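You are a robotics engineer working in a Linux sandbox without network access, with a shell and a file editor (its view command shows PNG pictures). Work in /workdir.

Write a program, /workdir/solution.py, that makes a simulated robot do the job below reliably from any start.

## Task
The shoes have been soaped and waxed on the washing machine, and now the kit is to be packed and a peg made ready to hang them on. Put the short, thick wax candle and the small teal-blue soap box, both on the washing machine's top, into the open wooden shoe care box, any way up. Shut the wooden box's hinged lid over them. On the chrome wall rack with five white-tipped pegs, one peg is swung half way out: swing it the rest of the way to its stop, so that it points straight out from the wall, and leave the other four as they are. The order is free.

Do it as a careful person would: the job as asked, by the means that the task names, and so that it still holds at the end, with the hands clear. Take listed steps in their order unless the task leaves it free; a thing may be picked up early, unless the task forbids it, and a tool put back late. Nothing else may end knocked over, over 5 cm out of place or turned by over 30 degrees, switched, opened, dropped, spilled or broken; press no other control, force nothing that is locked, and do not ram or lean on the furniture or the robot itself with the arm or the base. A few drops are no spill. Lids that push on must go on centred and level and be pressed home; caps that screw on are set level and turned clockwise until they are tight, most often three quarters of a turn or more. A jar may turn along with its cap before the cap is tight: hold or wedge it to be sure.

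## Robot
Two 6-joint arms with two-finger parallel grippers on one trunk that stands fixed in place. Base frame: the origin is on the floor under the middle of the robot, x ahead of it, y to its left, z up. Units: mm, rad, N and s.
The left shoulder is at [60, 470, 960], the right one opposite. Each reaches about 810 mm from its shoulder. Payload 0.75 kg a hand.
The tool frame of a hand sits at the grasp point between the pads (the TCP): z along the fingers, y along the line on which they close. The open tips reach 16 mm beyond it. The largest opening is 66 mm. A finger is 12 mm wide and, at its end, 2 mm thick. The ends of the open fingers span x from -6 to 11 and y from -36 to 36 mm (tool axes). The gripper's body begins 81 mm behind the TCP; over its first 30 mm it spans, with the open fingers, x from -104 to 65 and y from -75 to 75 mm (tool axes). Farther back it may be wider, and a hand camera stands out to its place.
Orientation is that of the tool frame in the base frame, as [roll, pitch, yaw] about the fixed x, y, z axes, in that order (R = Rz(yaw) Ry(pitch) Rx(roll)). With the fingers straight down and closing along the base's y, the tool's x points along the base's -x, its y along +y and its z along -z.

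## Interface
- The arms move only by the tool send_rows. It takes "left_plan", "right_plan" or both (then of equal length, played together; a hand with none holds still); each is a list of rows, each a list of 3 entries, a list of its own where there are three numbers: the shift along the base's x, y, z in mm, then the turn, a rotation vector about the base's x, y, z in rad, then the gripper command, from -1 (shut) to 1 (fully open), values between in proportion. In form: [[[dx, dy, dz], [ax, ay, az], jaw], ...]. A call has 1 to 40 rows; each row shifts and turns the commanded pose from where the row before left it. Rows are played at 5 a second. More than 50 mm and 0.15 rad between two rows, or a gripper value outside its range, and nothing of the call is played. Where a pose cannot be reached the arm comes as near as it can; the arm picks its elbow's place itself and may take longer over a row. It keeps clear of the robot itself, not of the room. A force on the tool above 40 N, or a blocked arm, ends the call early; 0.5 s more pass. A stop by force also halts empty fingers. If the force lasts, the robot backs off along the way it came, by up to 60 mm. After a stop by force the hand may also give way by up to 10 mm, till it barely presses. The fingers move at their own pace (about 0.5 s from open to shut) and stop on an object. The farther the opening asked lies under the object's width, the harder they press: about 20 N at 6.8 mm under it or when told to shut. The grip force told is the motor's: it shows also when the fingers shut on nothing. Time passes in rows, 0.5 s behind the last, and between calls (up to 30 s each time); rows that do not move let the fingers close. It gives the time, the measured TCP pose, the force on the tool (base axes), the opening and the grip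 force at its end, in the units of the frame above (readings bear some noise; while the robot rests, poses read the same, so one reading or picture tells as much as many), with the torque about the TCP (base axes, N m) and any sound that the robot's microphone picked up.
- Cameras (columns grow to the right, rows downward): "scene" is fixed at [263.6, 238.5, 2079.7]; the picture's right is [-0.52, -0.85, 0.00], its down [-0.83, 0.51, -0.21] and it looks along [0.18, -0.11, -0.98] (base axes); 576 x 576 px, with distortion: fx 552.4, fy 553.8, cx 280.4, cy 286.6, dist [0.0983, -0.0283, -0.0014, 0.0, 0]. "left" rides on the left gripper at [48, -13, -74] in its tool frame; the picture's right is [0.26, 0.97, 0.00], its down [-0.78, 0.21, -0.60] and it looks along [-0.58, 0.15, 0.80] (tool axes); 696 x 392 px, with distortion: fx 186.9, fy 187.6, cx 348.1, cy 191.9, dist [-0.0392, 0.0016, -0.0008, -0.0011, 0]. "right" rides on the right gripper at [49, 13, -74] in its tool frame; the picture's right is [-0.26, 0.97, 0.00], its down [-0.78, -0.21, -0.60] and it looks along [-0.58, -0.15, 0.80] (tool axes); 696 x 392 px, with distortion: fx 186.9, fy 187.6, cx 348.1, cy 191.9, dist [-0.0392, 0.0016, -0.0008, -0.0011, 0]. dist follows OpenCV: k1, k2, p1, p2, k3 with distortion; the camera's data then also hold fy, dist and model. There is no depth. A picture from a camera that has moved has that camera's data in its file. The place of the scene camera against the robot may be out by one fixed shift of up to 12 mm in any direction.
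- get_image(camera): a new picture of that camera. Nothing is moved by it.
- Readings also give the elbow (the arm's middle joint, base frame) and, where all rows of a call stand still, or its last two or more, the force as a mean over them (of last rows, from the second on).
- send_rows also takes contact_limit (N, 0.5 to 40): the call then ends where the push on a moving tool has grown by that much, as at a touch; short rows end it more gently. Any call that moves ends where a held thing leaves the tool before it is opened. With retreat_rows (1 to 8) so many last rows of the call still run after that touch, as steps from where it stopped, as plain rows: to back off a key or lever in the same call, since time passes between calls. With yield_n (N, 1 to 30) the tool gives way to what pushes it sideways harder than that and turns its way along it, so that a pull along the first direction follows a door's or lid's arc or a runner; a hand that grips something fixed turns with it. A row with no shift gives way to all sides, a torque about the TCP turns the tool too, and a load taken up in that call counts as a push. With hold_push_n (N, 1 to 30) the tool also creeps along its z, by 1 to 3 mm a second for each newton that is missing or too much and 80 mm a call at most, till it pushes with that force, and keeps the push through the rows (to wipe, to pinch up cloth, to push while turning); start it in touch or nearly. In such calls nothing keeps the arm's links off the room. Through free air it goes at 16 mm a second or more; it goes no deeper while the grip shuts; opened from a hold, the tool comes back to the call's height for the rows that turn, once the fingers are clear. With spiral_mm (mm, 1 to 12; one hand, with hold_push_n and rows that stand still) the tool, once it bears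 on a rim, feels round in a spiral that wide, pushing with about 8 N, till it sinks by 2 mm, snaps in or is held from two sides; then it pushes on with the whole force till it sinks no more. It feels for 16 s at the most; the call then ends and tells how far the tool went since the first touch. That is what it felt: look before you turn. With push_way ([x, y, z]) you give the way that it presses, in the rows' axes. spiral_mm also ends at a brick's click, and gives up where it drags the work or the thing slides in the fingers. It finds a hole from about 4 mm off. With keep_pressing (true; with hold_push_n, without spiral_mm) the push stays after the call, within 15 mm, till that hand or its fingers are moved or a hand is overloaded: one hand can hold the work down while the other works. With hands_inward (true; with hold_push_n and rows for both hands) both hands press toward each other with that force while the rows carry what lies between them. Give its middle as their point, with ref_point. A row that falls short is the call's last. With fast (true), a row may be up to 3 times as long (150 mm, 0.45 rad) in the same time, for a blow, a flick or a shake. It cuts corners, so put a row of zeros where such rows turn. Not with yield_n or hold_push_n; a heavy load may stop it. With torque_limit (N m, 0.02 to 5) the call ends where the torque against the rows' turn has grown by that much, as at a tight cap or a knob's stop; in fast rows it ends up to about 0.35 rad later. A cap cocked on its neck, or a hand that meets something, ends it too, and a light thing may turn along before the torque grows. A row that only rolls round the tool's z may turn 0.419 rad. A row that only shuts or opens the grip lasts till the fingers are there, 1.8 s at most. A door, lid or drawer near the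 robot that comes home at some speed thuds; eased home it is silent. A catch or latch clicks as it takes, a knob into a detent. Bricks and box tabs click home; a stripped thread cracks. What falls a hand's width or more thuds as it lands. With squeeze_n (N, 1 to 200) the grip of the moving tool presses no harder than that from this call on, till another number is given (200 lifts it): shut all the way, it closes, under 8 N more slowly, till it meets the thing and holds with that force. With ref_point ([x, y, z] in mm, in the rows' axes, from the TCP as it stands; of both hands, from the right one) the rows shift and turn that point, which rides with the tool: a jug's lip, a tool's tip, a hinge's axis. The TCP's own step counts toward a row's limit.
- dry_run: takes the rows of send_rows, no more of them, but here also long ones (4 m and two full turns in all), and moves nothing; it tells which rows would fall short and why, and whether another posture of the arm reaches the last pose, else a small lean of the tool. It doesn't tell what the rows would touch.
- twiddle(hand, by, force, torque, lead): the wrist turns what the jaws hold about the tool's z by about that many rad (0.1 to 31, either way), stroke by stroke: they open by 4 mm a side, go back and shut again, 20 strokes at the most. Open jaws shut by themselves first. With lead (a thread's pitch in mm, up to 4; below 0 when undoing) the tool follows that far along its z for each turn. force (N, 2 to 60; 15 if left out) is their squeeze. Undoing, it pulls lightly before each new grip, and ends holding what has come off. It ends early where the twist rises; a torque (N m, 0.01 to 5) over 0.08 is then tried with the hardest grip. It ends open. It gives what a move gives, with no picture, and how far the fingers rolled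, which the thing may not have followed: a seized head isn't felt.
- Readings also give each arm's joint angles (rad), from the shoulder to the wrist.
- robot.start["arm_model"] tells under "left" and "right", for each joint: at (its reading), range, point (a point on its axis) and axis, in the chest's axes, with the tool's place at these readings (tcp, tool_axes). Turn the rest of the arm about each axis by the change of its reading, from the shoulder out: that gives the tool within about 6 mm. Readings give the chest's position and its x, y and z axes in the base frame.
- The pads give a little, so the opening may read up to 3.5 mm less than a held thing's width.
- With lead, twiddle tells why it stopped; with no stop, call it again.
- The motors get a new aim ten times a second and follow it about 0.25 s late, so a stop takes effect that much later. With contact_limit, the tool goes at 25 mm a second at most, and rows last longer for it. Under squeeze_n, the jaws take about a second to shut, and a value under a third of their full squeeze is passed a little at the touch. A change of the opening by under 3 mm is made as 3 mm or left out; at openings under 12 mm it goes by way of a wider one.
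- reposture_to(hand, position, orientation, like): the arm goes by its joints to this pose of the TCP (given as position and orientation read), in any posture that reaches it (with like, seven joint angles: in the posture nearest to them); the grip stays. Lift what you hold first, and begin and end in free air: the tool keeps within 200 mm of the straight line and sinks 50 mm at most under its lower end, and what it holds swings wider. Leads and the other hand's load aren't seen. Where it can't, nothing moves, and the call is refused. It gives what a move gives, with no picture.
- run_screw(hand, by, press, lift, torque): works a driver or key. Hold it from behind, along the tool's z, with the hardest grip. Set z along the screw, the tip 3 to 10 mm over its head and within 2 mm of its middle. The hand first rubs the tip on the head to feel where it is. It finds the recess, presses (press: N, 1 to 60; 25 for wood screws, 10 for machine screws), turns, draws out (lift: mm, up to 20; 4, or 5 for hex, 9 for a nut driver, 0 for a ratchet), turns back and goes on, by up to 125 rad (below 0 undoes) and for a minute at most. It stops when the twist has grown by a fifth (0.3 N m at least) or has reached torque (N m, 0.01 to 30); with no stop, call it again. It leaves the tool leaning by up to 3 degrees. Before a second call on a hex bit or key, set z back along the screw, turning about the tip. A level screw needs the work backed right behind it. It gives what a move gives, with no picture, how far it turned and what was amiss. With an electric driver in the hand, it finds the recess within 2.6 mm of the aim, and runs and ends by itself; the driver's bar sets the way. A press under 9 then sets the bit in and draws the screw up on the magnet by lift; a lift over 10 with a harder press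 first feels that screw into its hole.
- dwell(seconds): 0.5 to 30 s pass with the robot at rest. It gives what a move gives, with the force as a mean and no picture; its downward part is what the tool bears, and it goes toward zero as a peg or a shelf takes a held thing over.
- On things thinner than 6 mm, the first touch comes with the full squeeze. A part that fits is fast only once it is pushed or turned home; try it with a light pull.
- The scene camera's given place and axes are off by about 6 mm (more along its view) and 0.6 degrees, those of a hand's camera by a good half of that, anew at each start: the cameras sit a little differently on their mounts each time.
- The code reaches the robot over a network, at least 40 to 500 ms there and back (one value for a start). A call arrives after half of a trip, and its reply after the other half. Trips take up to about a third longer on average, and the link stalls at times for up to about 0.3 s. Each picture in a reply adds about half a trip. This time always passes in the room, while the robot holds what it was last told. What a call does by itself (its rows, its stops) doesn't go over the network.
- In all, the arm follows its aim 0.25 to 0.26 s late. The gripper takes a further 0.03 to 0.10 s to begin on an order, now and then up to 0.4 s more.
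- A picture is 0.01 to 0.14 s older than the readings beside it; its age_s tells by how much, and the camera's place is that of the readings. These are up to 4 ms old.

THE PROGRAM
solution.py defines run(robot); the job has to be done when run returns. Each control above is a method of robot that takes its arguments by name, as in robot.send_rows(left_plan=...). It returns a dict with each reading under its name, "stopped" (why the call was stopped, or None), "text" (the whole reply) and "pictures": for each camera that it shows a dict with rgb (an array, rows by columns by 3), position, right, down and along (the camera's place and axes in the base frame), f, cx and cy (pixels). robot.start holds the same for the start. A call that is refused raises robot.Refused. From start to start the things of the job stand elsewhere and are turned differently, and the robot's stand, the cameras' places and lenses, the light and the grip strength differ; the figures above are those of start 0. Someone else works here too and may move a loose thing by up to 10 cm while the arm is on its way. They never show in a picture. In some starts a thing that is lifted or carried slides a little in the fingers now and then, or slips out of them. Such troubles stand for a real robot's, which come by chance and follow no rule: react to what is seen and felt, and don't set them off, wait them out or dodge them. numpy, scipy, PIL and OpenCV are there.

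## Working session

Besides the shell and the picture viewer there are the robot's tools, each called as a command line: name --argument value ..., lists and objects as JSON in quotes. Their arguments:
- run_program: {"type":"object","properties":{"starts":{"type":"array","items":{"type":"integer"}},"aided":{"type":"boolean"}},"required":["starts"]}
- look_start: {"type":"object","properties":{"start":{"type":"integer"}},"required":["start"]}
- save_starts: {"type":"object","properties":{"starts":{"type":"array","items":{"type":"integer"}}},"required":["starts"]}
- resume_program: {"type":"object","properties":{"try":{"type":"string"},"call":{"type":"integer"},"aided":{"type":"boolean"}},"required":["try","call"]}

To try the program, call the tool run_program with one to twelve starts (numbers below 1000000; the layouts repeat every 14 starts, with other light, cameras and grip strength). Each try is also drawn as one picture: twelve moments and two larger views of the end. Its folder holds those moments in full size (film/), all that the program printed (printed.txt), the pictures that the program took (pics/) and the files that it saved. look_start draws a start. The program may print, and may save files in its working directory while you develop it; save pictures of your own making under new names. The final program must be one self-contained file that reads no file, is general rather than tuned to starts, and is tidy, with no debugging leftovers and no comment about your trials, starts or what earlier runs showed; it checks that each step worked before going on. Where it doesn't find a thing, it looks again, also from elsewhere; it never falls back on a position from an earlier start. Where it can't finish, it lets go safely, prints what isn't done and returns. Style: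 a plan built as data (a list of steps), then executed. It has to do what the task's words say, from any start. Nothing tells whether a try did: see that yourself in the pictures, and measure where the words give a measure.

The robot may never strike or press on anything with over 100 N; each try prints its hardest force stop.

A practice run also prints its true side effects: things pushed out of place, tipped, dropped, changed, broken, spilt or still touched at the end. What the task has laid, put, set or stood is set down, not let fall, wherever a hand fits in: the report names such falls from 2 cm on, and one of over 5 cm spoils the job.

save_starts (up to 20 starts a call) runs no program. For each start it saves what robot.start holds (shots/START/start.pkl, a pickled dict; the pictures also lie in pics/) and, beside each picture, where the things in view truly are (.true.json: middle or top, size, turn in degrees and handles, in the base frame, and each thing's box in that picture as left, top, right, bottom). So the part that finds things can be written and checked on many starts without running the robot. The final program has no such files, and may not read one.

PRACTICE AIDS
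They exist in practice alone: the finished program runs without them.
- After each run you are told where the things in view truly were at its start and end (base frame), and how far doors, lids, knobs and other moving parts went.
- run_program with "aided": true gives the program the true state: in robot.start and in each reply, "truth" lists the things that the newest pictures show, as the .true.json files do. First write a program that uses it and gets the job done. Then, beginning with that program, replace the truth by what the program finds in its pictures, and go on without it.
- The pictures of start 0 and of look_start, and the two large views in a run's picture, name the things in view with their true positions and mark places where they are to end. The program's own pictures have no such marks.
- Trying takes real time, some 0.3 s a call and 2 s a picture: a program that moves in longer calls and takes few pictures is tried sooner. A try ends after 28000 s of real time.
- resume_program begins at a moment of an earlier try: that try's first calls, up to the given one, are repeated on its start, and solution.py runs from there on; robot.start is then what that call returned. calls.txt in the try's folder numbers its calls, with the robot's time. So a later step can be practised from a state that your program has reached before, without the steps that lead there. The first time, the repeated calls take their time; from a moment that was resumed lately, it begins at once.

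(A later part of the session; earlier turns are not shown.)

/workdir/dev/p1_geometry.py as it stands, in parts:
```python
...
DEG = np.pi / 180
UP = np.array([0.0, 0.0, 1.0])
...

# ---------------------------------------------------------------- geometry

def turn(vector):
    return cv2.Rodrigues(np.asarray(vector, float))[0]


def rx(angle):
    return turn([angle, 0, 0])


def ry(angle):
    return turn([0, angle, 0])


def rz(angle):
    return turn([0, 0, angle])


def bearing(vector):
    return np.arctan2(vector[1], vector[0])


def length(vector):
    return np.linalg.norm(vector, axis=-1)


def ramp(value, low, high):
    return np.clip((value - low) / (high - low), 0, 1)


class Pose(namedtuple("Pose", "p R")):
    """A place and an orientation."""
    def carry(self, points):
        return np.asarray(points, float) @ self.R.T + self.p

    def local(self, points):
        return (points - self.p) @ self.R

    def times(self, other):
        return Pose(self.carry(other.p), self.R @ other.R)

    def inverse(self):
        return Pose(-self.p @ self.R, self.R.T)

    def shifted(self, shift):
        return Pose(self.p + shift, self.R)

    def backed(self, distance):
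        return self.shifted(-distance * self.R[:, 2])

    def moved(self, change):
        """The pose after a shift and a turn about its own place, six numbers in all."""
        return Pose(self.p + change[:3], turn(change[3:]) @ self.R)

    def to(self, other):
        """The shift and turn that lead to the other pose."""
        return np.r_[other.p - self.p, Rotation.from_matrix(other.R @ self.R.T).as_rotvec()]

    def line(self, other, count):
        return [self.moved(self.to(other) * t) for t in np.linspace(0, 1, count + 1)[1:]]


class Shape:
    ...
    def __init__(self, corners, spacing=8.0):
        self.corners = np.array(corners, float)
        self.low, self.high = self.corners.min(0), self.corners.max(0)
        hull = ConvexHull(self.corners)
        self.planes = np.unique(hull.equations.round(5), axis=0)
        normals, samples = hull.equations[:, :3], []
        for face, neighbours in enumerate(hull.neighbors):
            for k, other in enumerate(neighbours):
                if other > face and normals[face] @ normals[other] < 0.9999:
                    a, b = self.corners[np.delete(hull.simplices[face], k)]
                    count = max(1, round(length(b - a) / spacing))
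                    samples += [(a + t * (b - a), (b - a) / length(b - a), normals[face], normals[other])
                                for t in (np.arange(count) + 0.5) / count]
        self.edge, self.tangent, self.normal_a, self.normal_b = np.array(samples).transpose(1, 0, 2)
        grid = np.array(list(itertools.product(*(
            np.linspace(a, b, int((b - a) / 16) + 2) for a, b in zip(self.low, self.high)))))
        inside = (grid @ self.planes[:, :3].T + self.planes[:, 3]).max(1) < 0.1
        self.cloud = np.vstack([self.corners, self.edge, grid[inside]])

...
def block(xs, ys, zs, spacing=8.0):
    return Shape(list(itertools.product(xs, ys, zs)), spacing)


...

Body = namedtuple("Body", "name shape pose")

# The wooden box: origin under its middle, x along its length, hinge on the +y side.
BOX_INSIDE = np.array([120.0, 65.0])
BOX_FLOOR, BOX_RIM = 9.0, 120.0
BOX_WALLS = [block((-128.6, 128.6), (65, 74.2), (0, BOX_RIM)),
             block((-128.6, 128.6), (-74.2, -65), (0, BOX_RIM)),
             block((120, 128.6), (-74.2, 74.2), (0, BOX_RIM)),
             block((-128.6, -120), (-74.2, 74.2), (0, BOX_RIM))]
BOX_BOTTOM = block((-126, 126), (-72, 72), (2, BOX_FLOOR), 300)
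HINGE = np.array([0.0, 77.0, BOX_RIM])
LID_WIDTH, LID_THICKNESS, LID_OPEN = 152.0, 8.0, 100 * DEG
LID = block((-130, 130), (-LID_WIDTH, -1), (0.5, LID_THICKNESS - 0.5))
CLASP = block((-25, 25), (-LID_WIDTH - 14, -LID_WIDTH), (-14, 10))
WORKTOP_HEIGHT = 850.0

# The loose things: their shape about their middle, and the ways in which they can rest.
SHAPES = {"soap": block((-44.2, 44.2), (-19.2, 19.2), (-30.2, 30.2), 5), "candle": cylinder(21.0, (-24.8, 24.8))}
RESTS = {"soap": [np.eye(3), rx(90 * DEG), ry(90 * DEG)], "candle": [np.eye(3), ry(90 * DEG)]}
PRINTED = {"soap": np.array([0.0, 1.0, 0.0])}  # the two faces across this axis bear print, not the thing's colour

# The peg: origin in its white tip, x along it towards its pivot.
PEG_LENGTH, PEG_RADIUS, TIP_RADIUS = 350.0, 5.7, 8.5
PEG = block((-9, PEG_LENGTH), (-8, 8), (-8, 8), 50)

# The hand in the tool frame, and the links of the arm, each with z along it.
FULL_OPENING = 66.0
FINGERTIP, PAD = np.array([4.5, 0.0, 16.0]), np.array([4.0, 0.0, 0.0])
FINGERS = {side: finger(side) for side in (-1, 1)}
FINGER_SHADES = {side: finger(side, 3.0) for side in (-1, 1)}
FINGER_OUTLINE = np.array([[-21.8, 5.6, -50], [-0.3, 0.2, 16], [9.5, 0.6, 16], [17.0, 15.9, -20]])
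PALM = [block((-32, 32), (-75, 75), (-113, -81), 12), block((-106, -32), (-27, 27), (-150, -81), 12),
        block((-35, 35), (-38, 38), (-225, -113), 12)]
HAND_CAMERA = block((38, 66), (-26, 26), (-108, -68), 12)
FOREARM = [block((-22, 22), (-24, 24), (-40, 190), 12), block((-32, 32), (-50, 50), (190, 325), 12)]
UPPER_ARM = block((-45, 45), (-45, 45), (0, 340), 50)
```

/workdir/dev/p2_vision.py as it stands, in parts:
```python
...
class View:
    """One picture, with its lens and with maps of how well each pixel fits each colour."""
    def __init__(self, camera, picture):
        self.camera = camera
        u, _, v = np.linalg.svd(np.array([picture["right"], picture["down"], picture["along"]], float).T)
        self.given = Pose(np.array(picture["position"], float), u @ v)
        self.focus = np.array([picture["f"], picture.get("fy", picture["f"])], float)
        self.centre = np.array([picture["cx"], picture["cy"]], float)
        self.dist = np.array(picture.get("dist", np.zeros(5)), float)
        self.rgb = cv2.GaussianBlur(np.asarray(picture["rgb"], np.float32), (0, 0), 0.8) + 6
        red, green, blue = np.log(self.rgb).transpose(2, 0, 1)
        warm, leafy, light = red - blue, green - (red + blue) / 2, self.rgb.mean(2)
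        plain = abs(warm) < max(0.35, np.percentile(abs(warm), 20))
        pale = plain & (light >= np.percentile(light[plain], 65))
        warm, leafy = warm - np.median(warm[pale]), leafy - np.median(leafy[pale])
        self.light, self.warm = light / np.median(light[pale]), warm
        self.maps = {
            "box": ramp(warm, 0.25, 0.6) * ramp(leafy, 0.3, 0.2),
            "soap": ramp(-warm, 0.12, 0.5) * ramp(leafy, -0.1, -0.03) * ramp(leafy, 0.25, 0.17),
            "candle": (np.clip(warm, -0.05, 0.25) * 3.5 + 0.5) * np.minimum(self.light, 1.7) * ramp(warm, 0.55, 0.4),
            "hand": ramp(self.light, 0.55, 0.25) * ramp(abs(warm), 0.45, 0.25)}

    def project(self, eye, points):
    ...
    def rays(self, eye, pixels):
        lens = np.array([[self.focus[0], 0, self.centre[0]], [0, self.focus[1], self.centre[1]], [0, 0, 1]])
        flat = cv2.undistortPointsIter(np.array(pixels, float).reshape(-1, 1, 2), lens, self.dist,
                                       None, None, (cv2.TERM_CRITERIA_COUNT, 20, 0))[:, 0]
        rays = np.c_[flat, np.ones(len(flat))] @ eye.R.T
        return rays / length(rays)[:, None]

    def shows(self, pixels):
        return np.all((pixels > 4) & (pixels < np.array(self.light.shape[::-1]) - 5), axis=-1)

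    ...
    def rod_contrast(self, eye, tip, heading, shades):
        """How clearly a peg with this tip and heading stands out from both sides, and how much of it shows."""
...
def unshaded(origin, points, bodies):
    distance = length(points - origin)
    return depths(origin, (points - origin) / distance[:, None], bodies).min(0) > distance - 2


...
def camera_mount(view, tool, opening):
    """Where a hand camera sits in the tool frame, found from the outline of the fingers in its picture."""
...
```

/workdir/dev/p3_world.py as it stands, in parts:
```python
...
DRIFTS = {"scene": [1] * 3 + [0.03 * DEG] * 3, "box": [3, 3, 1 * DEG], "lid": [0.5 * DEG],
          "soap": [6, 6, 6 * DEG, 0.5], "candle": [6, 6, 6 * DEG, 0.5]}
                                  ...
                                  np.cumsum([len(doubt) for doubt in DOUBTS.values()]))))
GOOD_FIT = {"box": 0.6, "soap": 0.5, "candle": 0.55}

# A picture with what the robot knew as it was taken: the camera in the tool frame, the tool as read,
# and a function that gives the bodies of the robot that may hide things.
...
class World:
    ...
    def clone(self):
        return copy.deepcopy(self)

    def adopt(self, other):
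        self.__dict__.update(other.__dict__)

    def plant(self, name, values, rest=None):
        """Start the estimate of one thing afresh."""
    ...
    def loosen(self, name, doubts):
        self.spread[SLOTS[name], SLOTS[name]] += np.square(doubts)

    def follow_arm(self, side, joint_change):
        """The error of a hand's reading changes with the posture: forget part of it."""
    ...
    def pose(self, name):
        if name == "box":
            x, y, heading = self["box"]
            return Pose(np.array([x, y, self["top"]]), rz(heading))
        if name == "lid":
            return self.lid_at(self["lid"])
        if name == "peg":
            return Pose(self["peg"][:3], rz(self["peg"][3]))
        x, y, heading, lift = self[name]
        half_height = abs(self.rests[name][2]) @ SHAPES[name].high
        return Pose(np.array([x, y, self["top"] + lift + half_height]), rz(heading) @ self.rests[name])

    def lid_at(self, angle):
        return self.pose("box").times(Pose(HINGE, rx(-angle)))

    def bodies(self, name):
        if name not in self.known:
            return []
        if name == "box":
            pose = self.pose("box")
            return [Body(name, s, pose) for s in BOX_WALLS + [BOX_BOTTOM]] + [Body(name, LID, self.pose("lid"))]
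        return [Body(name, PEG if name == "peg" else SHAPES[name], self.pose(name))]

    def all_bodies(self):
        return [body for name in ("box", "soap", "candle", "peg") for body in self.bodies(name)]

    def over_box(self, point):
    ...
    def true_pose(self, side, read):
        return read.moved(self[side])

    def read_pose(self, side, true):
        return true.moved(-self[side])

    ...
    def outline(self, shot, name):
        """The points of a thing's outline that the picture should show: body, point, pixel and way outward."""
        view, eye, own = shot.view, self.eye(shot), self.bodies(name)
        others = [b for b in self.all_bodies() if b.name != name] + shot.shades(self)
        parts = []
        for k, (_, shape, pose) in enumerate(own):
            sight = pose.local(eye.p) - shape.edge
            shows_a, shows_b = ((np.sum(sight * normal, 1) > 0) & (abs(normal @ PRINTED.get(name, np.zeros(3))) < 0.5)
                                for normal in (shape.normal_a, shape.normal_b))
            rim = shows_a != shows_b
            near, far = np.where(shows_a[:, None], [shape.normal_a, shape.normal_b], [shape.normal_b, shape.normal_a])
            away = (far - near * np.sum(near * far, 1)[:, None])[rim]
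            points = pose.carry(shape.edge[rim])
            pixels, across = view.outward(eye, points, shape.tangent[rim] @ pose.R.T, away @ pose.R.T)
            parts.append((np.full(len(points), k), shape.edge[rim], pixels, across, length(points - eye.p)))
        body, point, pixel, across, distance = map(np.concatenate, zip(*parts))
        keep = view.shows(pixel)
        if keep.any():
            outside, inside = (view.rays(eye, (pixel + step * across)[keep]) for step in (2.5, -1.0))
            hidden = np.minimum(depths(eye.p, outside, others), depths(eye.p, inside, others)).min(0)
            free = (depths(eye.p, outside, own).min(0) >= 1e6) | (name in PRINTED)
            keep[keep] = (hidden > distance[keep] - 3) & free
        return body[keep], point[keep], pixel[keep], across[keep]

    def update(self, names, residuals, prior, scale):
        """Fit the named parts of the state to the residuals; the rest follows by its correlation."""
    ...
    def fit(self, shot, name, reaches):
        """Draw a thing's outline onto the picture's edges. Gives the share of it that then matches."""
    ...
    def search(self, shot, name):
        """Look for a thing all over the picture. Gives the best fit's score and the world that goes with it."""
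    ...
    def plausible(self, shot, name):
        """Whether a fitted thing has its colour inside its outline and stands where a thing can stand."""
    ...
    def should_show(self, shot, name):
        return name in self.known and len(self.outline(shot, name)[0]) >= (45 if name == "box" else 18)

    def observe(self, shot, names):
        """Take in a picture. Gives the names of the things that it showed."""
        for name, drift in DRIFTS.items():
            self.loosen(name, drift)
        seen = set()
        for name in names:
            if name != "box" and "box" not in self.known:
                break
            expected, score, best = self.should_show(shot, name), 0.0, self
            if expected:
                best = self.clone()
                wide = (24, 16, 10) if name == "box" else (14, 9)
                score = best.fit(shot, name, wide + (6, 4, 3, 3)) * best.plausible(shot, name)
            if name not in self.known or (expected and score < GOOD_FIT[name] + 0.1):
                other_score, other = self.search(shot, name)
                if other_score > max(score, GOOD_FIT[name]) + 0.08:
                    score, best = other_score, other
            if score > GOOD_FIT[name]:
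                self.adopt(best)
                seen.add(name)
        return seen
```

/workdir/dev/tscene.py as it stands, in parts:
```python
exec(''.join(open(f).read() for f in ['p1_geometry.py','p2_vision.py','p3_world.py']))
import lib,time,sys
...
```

```bash
cd /workdir/dev; python3 - <<'E'
s=open('p1_geometry.py').read()
s=s.replace('''        self.low, self.high = self.corners.min(0), self.corners.max(0)
''','''        self.low, self.high = self.corners.min(0), self.corners.max(0)
        self.middle, self.radius = (self.low + self.high) / 2, length(self.high - self.low) / 2
''')
s=s.replace('''Body = namedtuple("Body", "name shape pose")
''','''Body = namedtuple("Body", "name shape pose")


def clearance(movers, obstacles, enough):
    """The least distance between two groups of bodies, if it is under what is enough."""
    middles = np.array([m.pose.carry(m.shape.middle) for m in movers])
    radii = np.array([m.shape.radius for m in movers])
    for _, shape, pose in obstacles:
        for mover, bound in zip(movers, shape.distance(pose.local(middles)) - radii):
            if bound < enough:
                enough = min(enough, shape.distance(pose.local(mover.pose.carry(mover.shape.cloud))).min())
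    return enough


def best_of(options, merit, most):
    """Of (cost, option) pairs, the option whose merit (at most `most`) less its cost is greatest, and its merit."""
    best, best_net = (None, -np.inf), -np.inf
    for cost, option in sorted(options, key=lambda pair: pair[0]):
        if most - cost <= best_net:
            break
        value = merit(option, best_net + cost)
        if value - cost > best_net:
            best, best_net = (option, value), value - cost
    return best


def least(values, floor=-np.inf):
    """The least of the values; it stops at the first that is no more than the floor."""
    lowest = np.inf
    for value in values:
        lowest = min(lowest, value)
        if lowest <= floor:
            break
    return lowest

''')
s=s.replace('''WORKTOP_HEIGHT = 850.0
''','''WORKTOP_HEIGHT, LOW_CLUTTER = 850.0, 45.0
GROUND = block((-2000, 2000), (-2000, 2000), (-500, 0), 5000)
''')
s=s.replace('''        grid = np.array(list(itertools.product(*(
            np.linspace(a, b, int((b - a) / 16) + 2) for a, b in zip(self.low, self.high)))))
''','''        grid = np.array(list(itertools.product(*(
            np.linspace(a, b, int((b - a) / max(spacing, 16)) + 2) for a, b in zip(self.low, self.high)))))
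''')
s=s.replace('''def turn(vector):''','''class Trouble(Exception):
    """A step did not work out."""


def require(condition, otherwise):
    if not condition:
        raise Trouble(otherwise)


def turn(vector):''').replace('''# ---------------------------------------------------------------- geometry

class Trouble(Exception):
    """A step did not work out."""


def require(condition, otherwise):
    if not condition:
        raise Trouble(otherwise)


''','''class Trouble(Exception):
    """A step did not work out."""


def require(condition, otherwise):
    if not condition:
        raise Trouble(otherwise)


# ---------------------------------------------------------------- geometry

''')
open('p1_geometry.py','w').write(s)

s=open('p2_vision.py').read()
s=s.replace('''            "hand": ramp(''','''            "peg": np.minimum(self.light, 2.0) * ramp(warm, 0.55, 0.4) * ramp(warm, -0.25, -0.05),
            "hand": ramp(''')
open('p2_vision.py','w').write(s)

s=open('p3_world.py').read()
s=s.replace('''        x, y, heading, lift = self[name]
''','''        x, y, heading, lift = self[name]
        heading *= not self.is_round(name)
''')
s=s.replace('''    def lid_at(self, angle):''','''    def is_round(self, name):
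        return name == "candle" and self.rests[name][2, 2] > 0.5

    def lid_at(self, angle):''')
s=s.replace('''    def all_bodies(self):
        return [body for name in ("box", "soap", "candle", "peg") for body in self.bodies(name)]
''','''    def all_bodies(self, but=None):
        return [body for name in ("box", "soap", "candle", "peg") if name != but for body in self.bodies(name)]

    def ground(self, height=0.0):
        return Body("top", GROUND, Pose(UP * (self["top"] + height), np.eye(3)))
''')
s=s.replace('''[b for b in self.all_bodies() if b.name != name] + shot.shades(self)''','''self.all_bodies(but=name) + shot.shades(self)''')
s=s[:s.index("    def observe(self, shot, names):")]+'''    def observe(self, shot, names, sought=None):
        """Take in a picture. Gives the names of the things that it showed."""
        for name, drift in DRIFTS.items():
            self.loosen(name, drift)
        seen = set()
        for name in names:
            if name != "box" and "box" not in self.known:
                break
            expected, score, best = self.should_show(shot, name), 0.0, self
            if expected:
                best = self.clone()
                wide = (24, 16, 10) if name == "box" else (14, 9)
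                score = best.fit(shot, name, wide + (6, 4, 3, 3)) * best.plausible(shot, name)
            if score < GOOD_FIT[name] + 0.1 and (expected or name == sought or name not in self.known):
                other_score, other = self.search(shot, name)
                if other_score > max(score, GOOD_FIT[name]) + 0.08:
                    score, best = other_score, other
            if score > GOOD_FIT[name]:
                self.adopt(best)
                seen.add(name)
        return seen

    def find_lid(self, shot):
        """Fit the lid anew after it was moved. Tells whether the picture shows how it stands."""
        trials = []
        for angle in np.arange(0, 111, 10) * DEG:
            trial = self.clone()
            trial.plant("lid", angle)
            trials.append((trial.fit(shot, "box", (12, 8, 5, 3, 3)), trial))
        score, best = max(trials, key=lambda pair: pair[0])
        if score > GOOD_FIT["box"]:
            self.adopt(best)
        return score > GOOD_FIT["box"]

    def peg_heading(self, shots, tips, headings):
        """The heading in which a rod runs most clearly from the tip in these pictures, and how clearly."""
        contrast = 0
        for shot, tip in zip(shots, tips):
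            eye, shades = self.eye(shot), shot.shades(self)
            contrast = contrast + np.array([shot.view.rod_contrast(eye, tip, h, shades) for h in headings])
        contrast = ndimage.gaussian_filter1d(contrast / len(shots), 1.0)
        return headings[contrast.argmax()], contrast.max()

    def find_peg(self, shots):
        """Look in two pictures for a white tip on a rod that stands away from the wall."""
        sightings = []
        for shot in shots:
            view, eye = shot.view, self.eye(shot)
            spots = [view.spots(view.maps["peg"], radius, 10) for radius in (3.5, 6.0)]
            pixels, contrasts = map(np.concatenate, zip(*spots))
            sightings.append([(eye.p, ray, c) for ray, c in zip(view.rays(eye, pixels), contrasts)] if len(pixels) else [])
        best = (0.0, None)
        for (a, ray_a, contrast_a), (b, ray_b, contrast_b) in itertools.product(*sightings):
            far_a, far_b = np.linalg.lstsq(np.c_[ray_a, -ray_b], b - a, rcond=None)[0]
            tips = [a + far_a * ray_a, b + far_b * ray_b]
            tip, strength = np.mean(tips, axis=0), min(contrast_a, contrast_b)
            if (min(far_a, far_b) > 80 and abs(ray_a @ ray_b) < 0.95 and length(tips[0] - tips[1]) < 25
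                    and 150 < tip[2] - self["top"] < 600 and 300 < tip[0] < 800 and strength * 0.3 > best[0]):
                heading, contrast = self.peg_heading(shots, tips, np.arange(-75, 75.1, 1.0) * DEG)
                if contrast > CLEAR_ROD and abs(heading) < 70 * DEG and strength * contrast > best[0]:
                    best = (strength * contrast, np.r_[tip, heading], tips)
        if best[0]:
            self.plant("peg", best[1])
            for shot, tip in zip(shots, best[2]):
                self.fit_tip(shot, shot.view.project(self.eye(shot), tip)[0])
        return best[0] > 0

    def fit_tip(self, shot, pixel):
        def residuals():
            return shot.view.project(self.eye(shot), self["peg"][:3])[0] - pixel

        prior = (self.state.copy(), self.spread.copy())
        for scale in (30, 8, 2, 1):
            self.update([shot.view.camera, "peg"], residuals, prior, scale)

    def follow_peg(self, shot):
        """Look for the peg's tip near where it should be. Gives its place as this picture has it, or None."""
        view, eye, tip = shot.view, self.eye(shot), self["peg"][:3]
        expected = view.project(eye, tip)[0]
        if not view.shows(expected) or not unshaded(eye.p, tip[None], shot.shades(self))[0]:
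            return None
        distance = length(tip - eye.p)
        radius = length(view.project(eye, tip + TIP_RADIUS * eye.R[:, :2].T) - expected).mean()
        pixels, contrasts = view.spots(view.maps["peg"], radius, 60)
        merits = contrasts * ramp(length(pixels - expected) * TIP_RADIUS / radius, 45, 15)
        if not np.any(merits > CLEAR_TIP):
            return None
        pixel = pixels[merits.argmax()]
        self.fit_tip(shot, pixel)
        return self.eye(shot).p + distance * view.rays(self.eye(shot), pixel)[0]
'''
s=s.replace('''GOOD_FIT = {"box": 0.6, "soap": 0.5, "candle": 0.55}
''','''GOOD_FIT = {"box": 0.6, "soap": 0.5, "candle": 0.55}
CLEAR_TIP, CLEAR_ROD = 0.08, 0.02
''')
open('p3_world.py','w').write(s)
E
cat > p4_arm.py <<'E'


# ---------------------------------------------------------------- the arms

UPPER_ARM_LENGTH, UPPER_ARM_BEND, FOREARM_LENGTH, HAND_LENGTH = 305.8, 0.196, 300.0, 199.8
ROOMY = 25.0  # the clearance wanted on free ways


class Arm:
    """One arm. Its poses are true ones, as far as they are known; its joint angles are as read."""

    def __init__(self, robot, world, side):
        model = robot.start["arm_model"][side]
        self.robot, self.world, self.side = robot, world, side
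        self.sense = -1 if side == "left" else 1
        self.shoulder = np.add(robot.start["chest position"], model["point"][1])
        self.limits = np.delete(model["range"], 2, axis=0) + [0.07, -0.07]
        self.limits[[2, 4], 0] = 0.6, 0.3  # neither the elbow nor the wrist is ever quite straight
        self.take_reading(robot.start)
        self.aim, self.home, self.opening, self.held = self.read, self.read, FULL_OPENING, None
        view = View(side, robot.start["pictures"][side])
        self.given_mount = self.read.inverse().times(view.given)
        self.mount = camera_mount(view, self.read, self.width)

    def take_reading(self, reply):
        orientation = Rotation.from_euler("xyz", reply[self.side + "_orientation"]).as_matrix()
        self.read = Pose(np.array(reply[self.side + "_position"], float), orientation)
        self.joints = np.delete(reply[self.side + "_joint angles"], 2)
        self.width = reply[self.side + "_width"]

    @property
    def pose(self):
        return self.world.true_pose(self.side, self.read)

    def links(self, q):
        """The frames of the upper arm, the forearm, the wrist and the tool at these joint angles."""
        waist = rz(self.sense * q[0])
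        upper = Pose(self.shoulder, waist @ ry(q[1] + UPPER_ARM_BEND))
        fore = Pose(upper.carry(UPPER_ARM_LENGTH * UP), waist @ ry(q[1] + q[2]))
        wrist = Pose(fore.p, fore.R @ rz(self.sense * q[3]))
        hand = Pose(fore.carry(FOREARM_LENGTH * UP), wrist.R @ ry(q[4]) @ rz(self.sense * q[5]))
        return upper, fore, wrist, hand.backed(-HAND_LENGTH)

    def pose_at(self, q):
        return self.world.true_pose(self.side, self.links(q)[-1])

    def solve(self, pose):
        """The joint angles for a pose, or None if it is out of easy reach."""
        read = self.world.read_pose(self.side, pose)
        span = read.backed(HAND_LENGTH).p - self.shoulder
        a, b, c = UPPER_ARM_LENGTH, FOREARM_LENGTH, length(span)
        if not abs(a - b) < c < a + b:
            return None
        slope = np.arctan2(length(span[:2]), span[2])
        upper = slope - np.arccos((a * a + c * c - b * b) / (2 * a * c)) - UPPER_ARM_BEND
        fore = slope + np.arccos((b * b + c * c - a * a) / (2 * b * c))
        m = (rz(bearing(span)) @ ry(fore)).T @ read.R
        q = np.array([self.sense * bearing(span), upper, fore - upper, self.sense * np.arctan2(m[1, 2], m[0, 2]),
                      np.arccos(np.clip(m[2, 2], -1, 1)), self.sense * np.arctan2(m[2, 1], -m[2, 0])])
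        return q if np.all((q > self.limits[:, 0]) & (q < self.limits[:, 1])) else None

    def leaned(self, pose, angle):
        """The pose with the fingers swung away from the shoulder by this angle."""
        return Pose(pose.p, turn(-angle * rz(bearing(pose.p - self.shoulder))[:, 1]) @ pose.R)

    def raised(self, pose, height):
        """Joint angles that bring the hand up to this height, leaning it no more than it takes."""
        pose = pose.shifted(UP * max(height - pose.p[2], 0))
        solutions = (self.solve(self.leaned(pose, angle * DEG)) for angle in range(0, 51, 5))
        return next((q for q in solutions if q is not None), None)

    def finger_bodies(self, pose, opening, shapes=FINGERS):
        return [Body("finger", shape, pose.shifted(side * opening / 2 * pose.R[:, 1])) for side, shape in shapes.items()]

    def held_bodies(self, pose, held):
        return [Body(held.name, held.shape, pose.times(held.pose))] if held else []

    def link_bodies(self, q):
        upper, fore, wrist, _ = self.links(q)
        pose = self.pose_at(q)
        return ([Body("arm", UPPER_ARM, upper), Body("arm", FOREARM[0], fore), Body("arm", FOREARM[1], wrist)]
                + [Body("arm", shape, pose) for shape in PALM + [HAND_CAMERA]])

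    def room(self, pose, opening=None, held=None, but=None, enough=ROOMY):
        """The clearance that the arm, its fingers and a held thing would have at a pose."""
        q = self.solve(pose)
        return -np.inf if q is None else self.room_at(q, opening, held, but, enough)

    def room_at(self, q, opening=None, held=None, but=None, enough=ROOMY):
        pose, obstacles = self.pose_at(q), self.world.all_bodies(but)
        fingers = self.finger_bodies(pose, self.width if opening is None else opening)
        enough = clearance(fingers, obstacles + [self.world.ground(-4)], enough)
        enough = clearance(self.link_bodies(q), obstacles + [self.world.ground(LOW_CLUTTER)], enough)
        return clearance(self.held_bodies(pose, held), obstacles, enough) if held else enough

    def joint_way(self, corners):
        """Joint angles at short steps along straight lines between these."""
        return [q for a, b in zip(corners, corners[1:])
                for q in np.linspace(a, b, int(abs(b - a) @ [25, 25, 20, 8, 10, 5]) + 2)[1:]]

    def find_way(self, goal):
        """The shortest way with room to spare: direct, or up and over, or drawn in towards the shoulder."""
        start, end, here = self.joints, self.solve(goal), self.pose
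        require(end is not None, "a pose is out of reach")
        halfway = self.pose_at((start + end) / 2)
        ways = [[start, end]]
        for height in self.world["top"] + np.array([150, 220, 280, 320, 350, 380]):
            first, last = self.raised(here, height), self.raised(goal, height)
            for pull in (0, 0.2, 0.4):
                middle = self.raised(halfway.shifted(pull * (self.shoulder - halfway.p) * [1, 1, 0]), height)
                for vias in ([middle], [first, middle], [middle, last], [first, middle, last]):
                    if all(q is not None for q in vias):
                        ways.append([start] + vias + [end])
        most = min(self.room_at(q, held=self.held) for q in (start, end))

        def room(q):
            lowest = self.pose_at(q).p[2] - min(here.p[2], goal.p[2], self.world["top"] + 150) + ROOMY + 10
            return min(lowest, self.room_at(q, held=self.held, enough=most))

        def merit(way, floor):
            return least((room(q) for k in (2, 0, 1) for q in way[k::3]), floor)

        way, spare = best_of([(0.1 * len(way), way) for way in map(self.joint_way, ways)], merit, most)
        require(spare > min(most - 3, 12), "there is no free way")
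        return [self.pose_at(q) for q in way]

    def play(self, poses, pace=30.0, **options):
        """Pass through the poses at up to `pace` mm a row, easing in and out. Gives why it was stopped, or None."""
        path = [self.aim] + [self.world.read_pose(self.side, pose) for pose in poses]
        steps = np.array([a.to(b) for a, b in zip(path, path[1:])])
        due = np.r_[0, np.cumsum(np.maximum(length(steps[:, :3]), 300 * length(steps[:, 3:])) / pace + 1e-6)]
        for count in itertools.count(1):
            speeds = np.minimum(np.minimum(np.arange(1, count + 1), np.arange(count, 0, -1)) / 3, 1)
            if speeds.sum() >= due[-1]:
                break
        places = np.interp(np.cumsum(speeds) / speeds.sum() * due[-1], due, np.arange(len(path)))
        segments = np.minimum(places.astype(int), len(steps) - 1)
        marks = [self.aim] + [path[k].moved(steps[k] * (place - k)) for k, place in zip(segments, places)]
        rows = [a.to(b) for a, b in zip(marks, marks[1:])]
        for first in range(0, len(rows), 40):
            stopped = self.send(rows[first:first + 40], marks[min(first + 40, len(rows))], **options)
            if stopped:
                return stopped
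        return None

    def send(self, rows, aim, **options):
        jaw = 2 * self.opening / FULL_OPENING - 1
        plan = [[row[:3].tolist(), row[3:].tolist(), jaw] for row in rows]
        before = self.joints
        reply = self.robot.send_rows(**{self.side + "_plan": plan}, **options)
        self.take_reading(reply)
        self.world.follow_arm(self.side, length((self.joints - before)[:5]))
        stopped = reply["stopped"] or ("it fell short" if length(self.read.p - aim.p) > 45 else None)
        self.aim = self.read if stopped else aim
        return stopped

    def follow(self, poses, pace=30.0):
        """Pass through the poses in free air."""
        stopped = self.play(poses, pace)
        if self.held and self.width < self.held.shape.high.min():
            self.held = None
            raise Trouble("the thing slipped out of the fingers")
        require(not stopped, f"the arm was stopped: {stopped}")
        self.aim = self.aim.moved(0.5 * self.aim.to(self.read))

    def slide(self, pose, pace=20.0):
        self.follow([pose], pace)

    def settle(self, pose, tolerance):
        """Make up for the sag and the friction of the joints till the hand is at the pose."""
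        for _ in range(4):
            miss = self.pose.to(pose)
            if length(miss[:3]) < tolerance and length(miss[3:]) < 0.7 * tolerance * DEG:
                break
            self.aim = self.read
            self.slide(pose)
        return length(self.pose.to(pose)[:3])

    def set_opening(self, opening):
        if opening != self.opening:
            self.opening = opening
            self.send([np.zeros(6)] * 2, self.aim)

    def withdraw(self):
        """Leave a tight spot in a straight line: backwards, upwards, or between the two."""
        here, now = self.pose, self.room_at(self.joints, held=self.held)
        if now >= ROOMY - 8:
            return
        back = -here.R[:, 2]
        exits = [(0.03 * distance + cost, here.shifted(distance * way / length(way)))
                 for distance in (30, 60, 90, 120, 160, 200) for cost, way in ((0, back), (1, back + UP), (2, UP))]

        def merit(goal, floor):
            rooms = [self.room(pose, held=self.held) for pose in here.line(goal, 6)]
            return rooms[-1] + 3 * min(min(rooms) - now + 2, 0) if min(rooms) > -np.inf else -np.inf

        goal, _ = best_of(exits, merit, ROOMY)
        if goal is not None:
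            self.slide(goal)

    def travel(self, goal, opening=None):
        """Go to a pose in the open."""
        self.withdraw()
        if opening is not None:
            self.set_opening(opening)
        self.follow(self.find_way(goal), 30.0 if self.held else 40.0)
E
```

```text
(no output)
```

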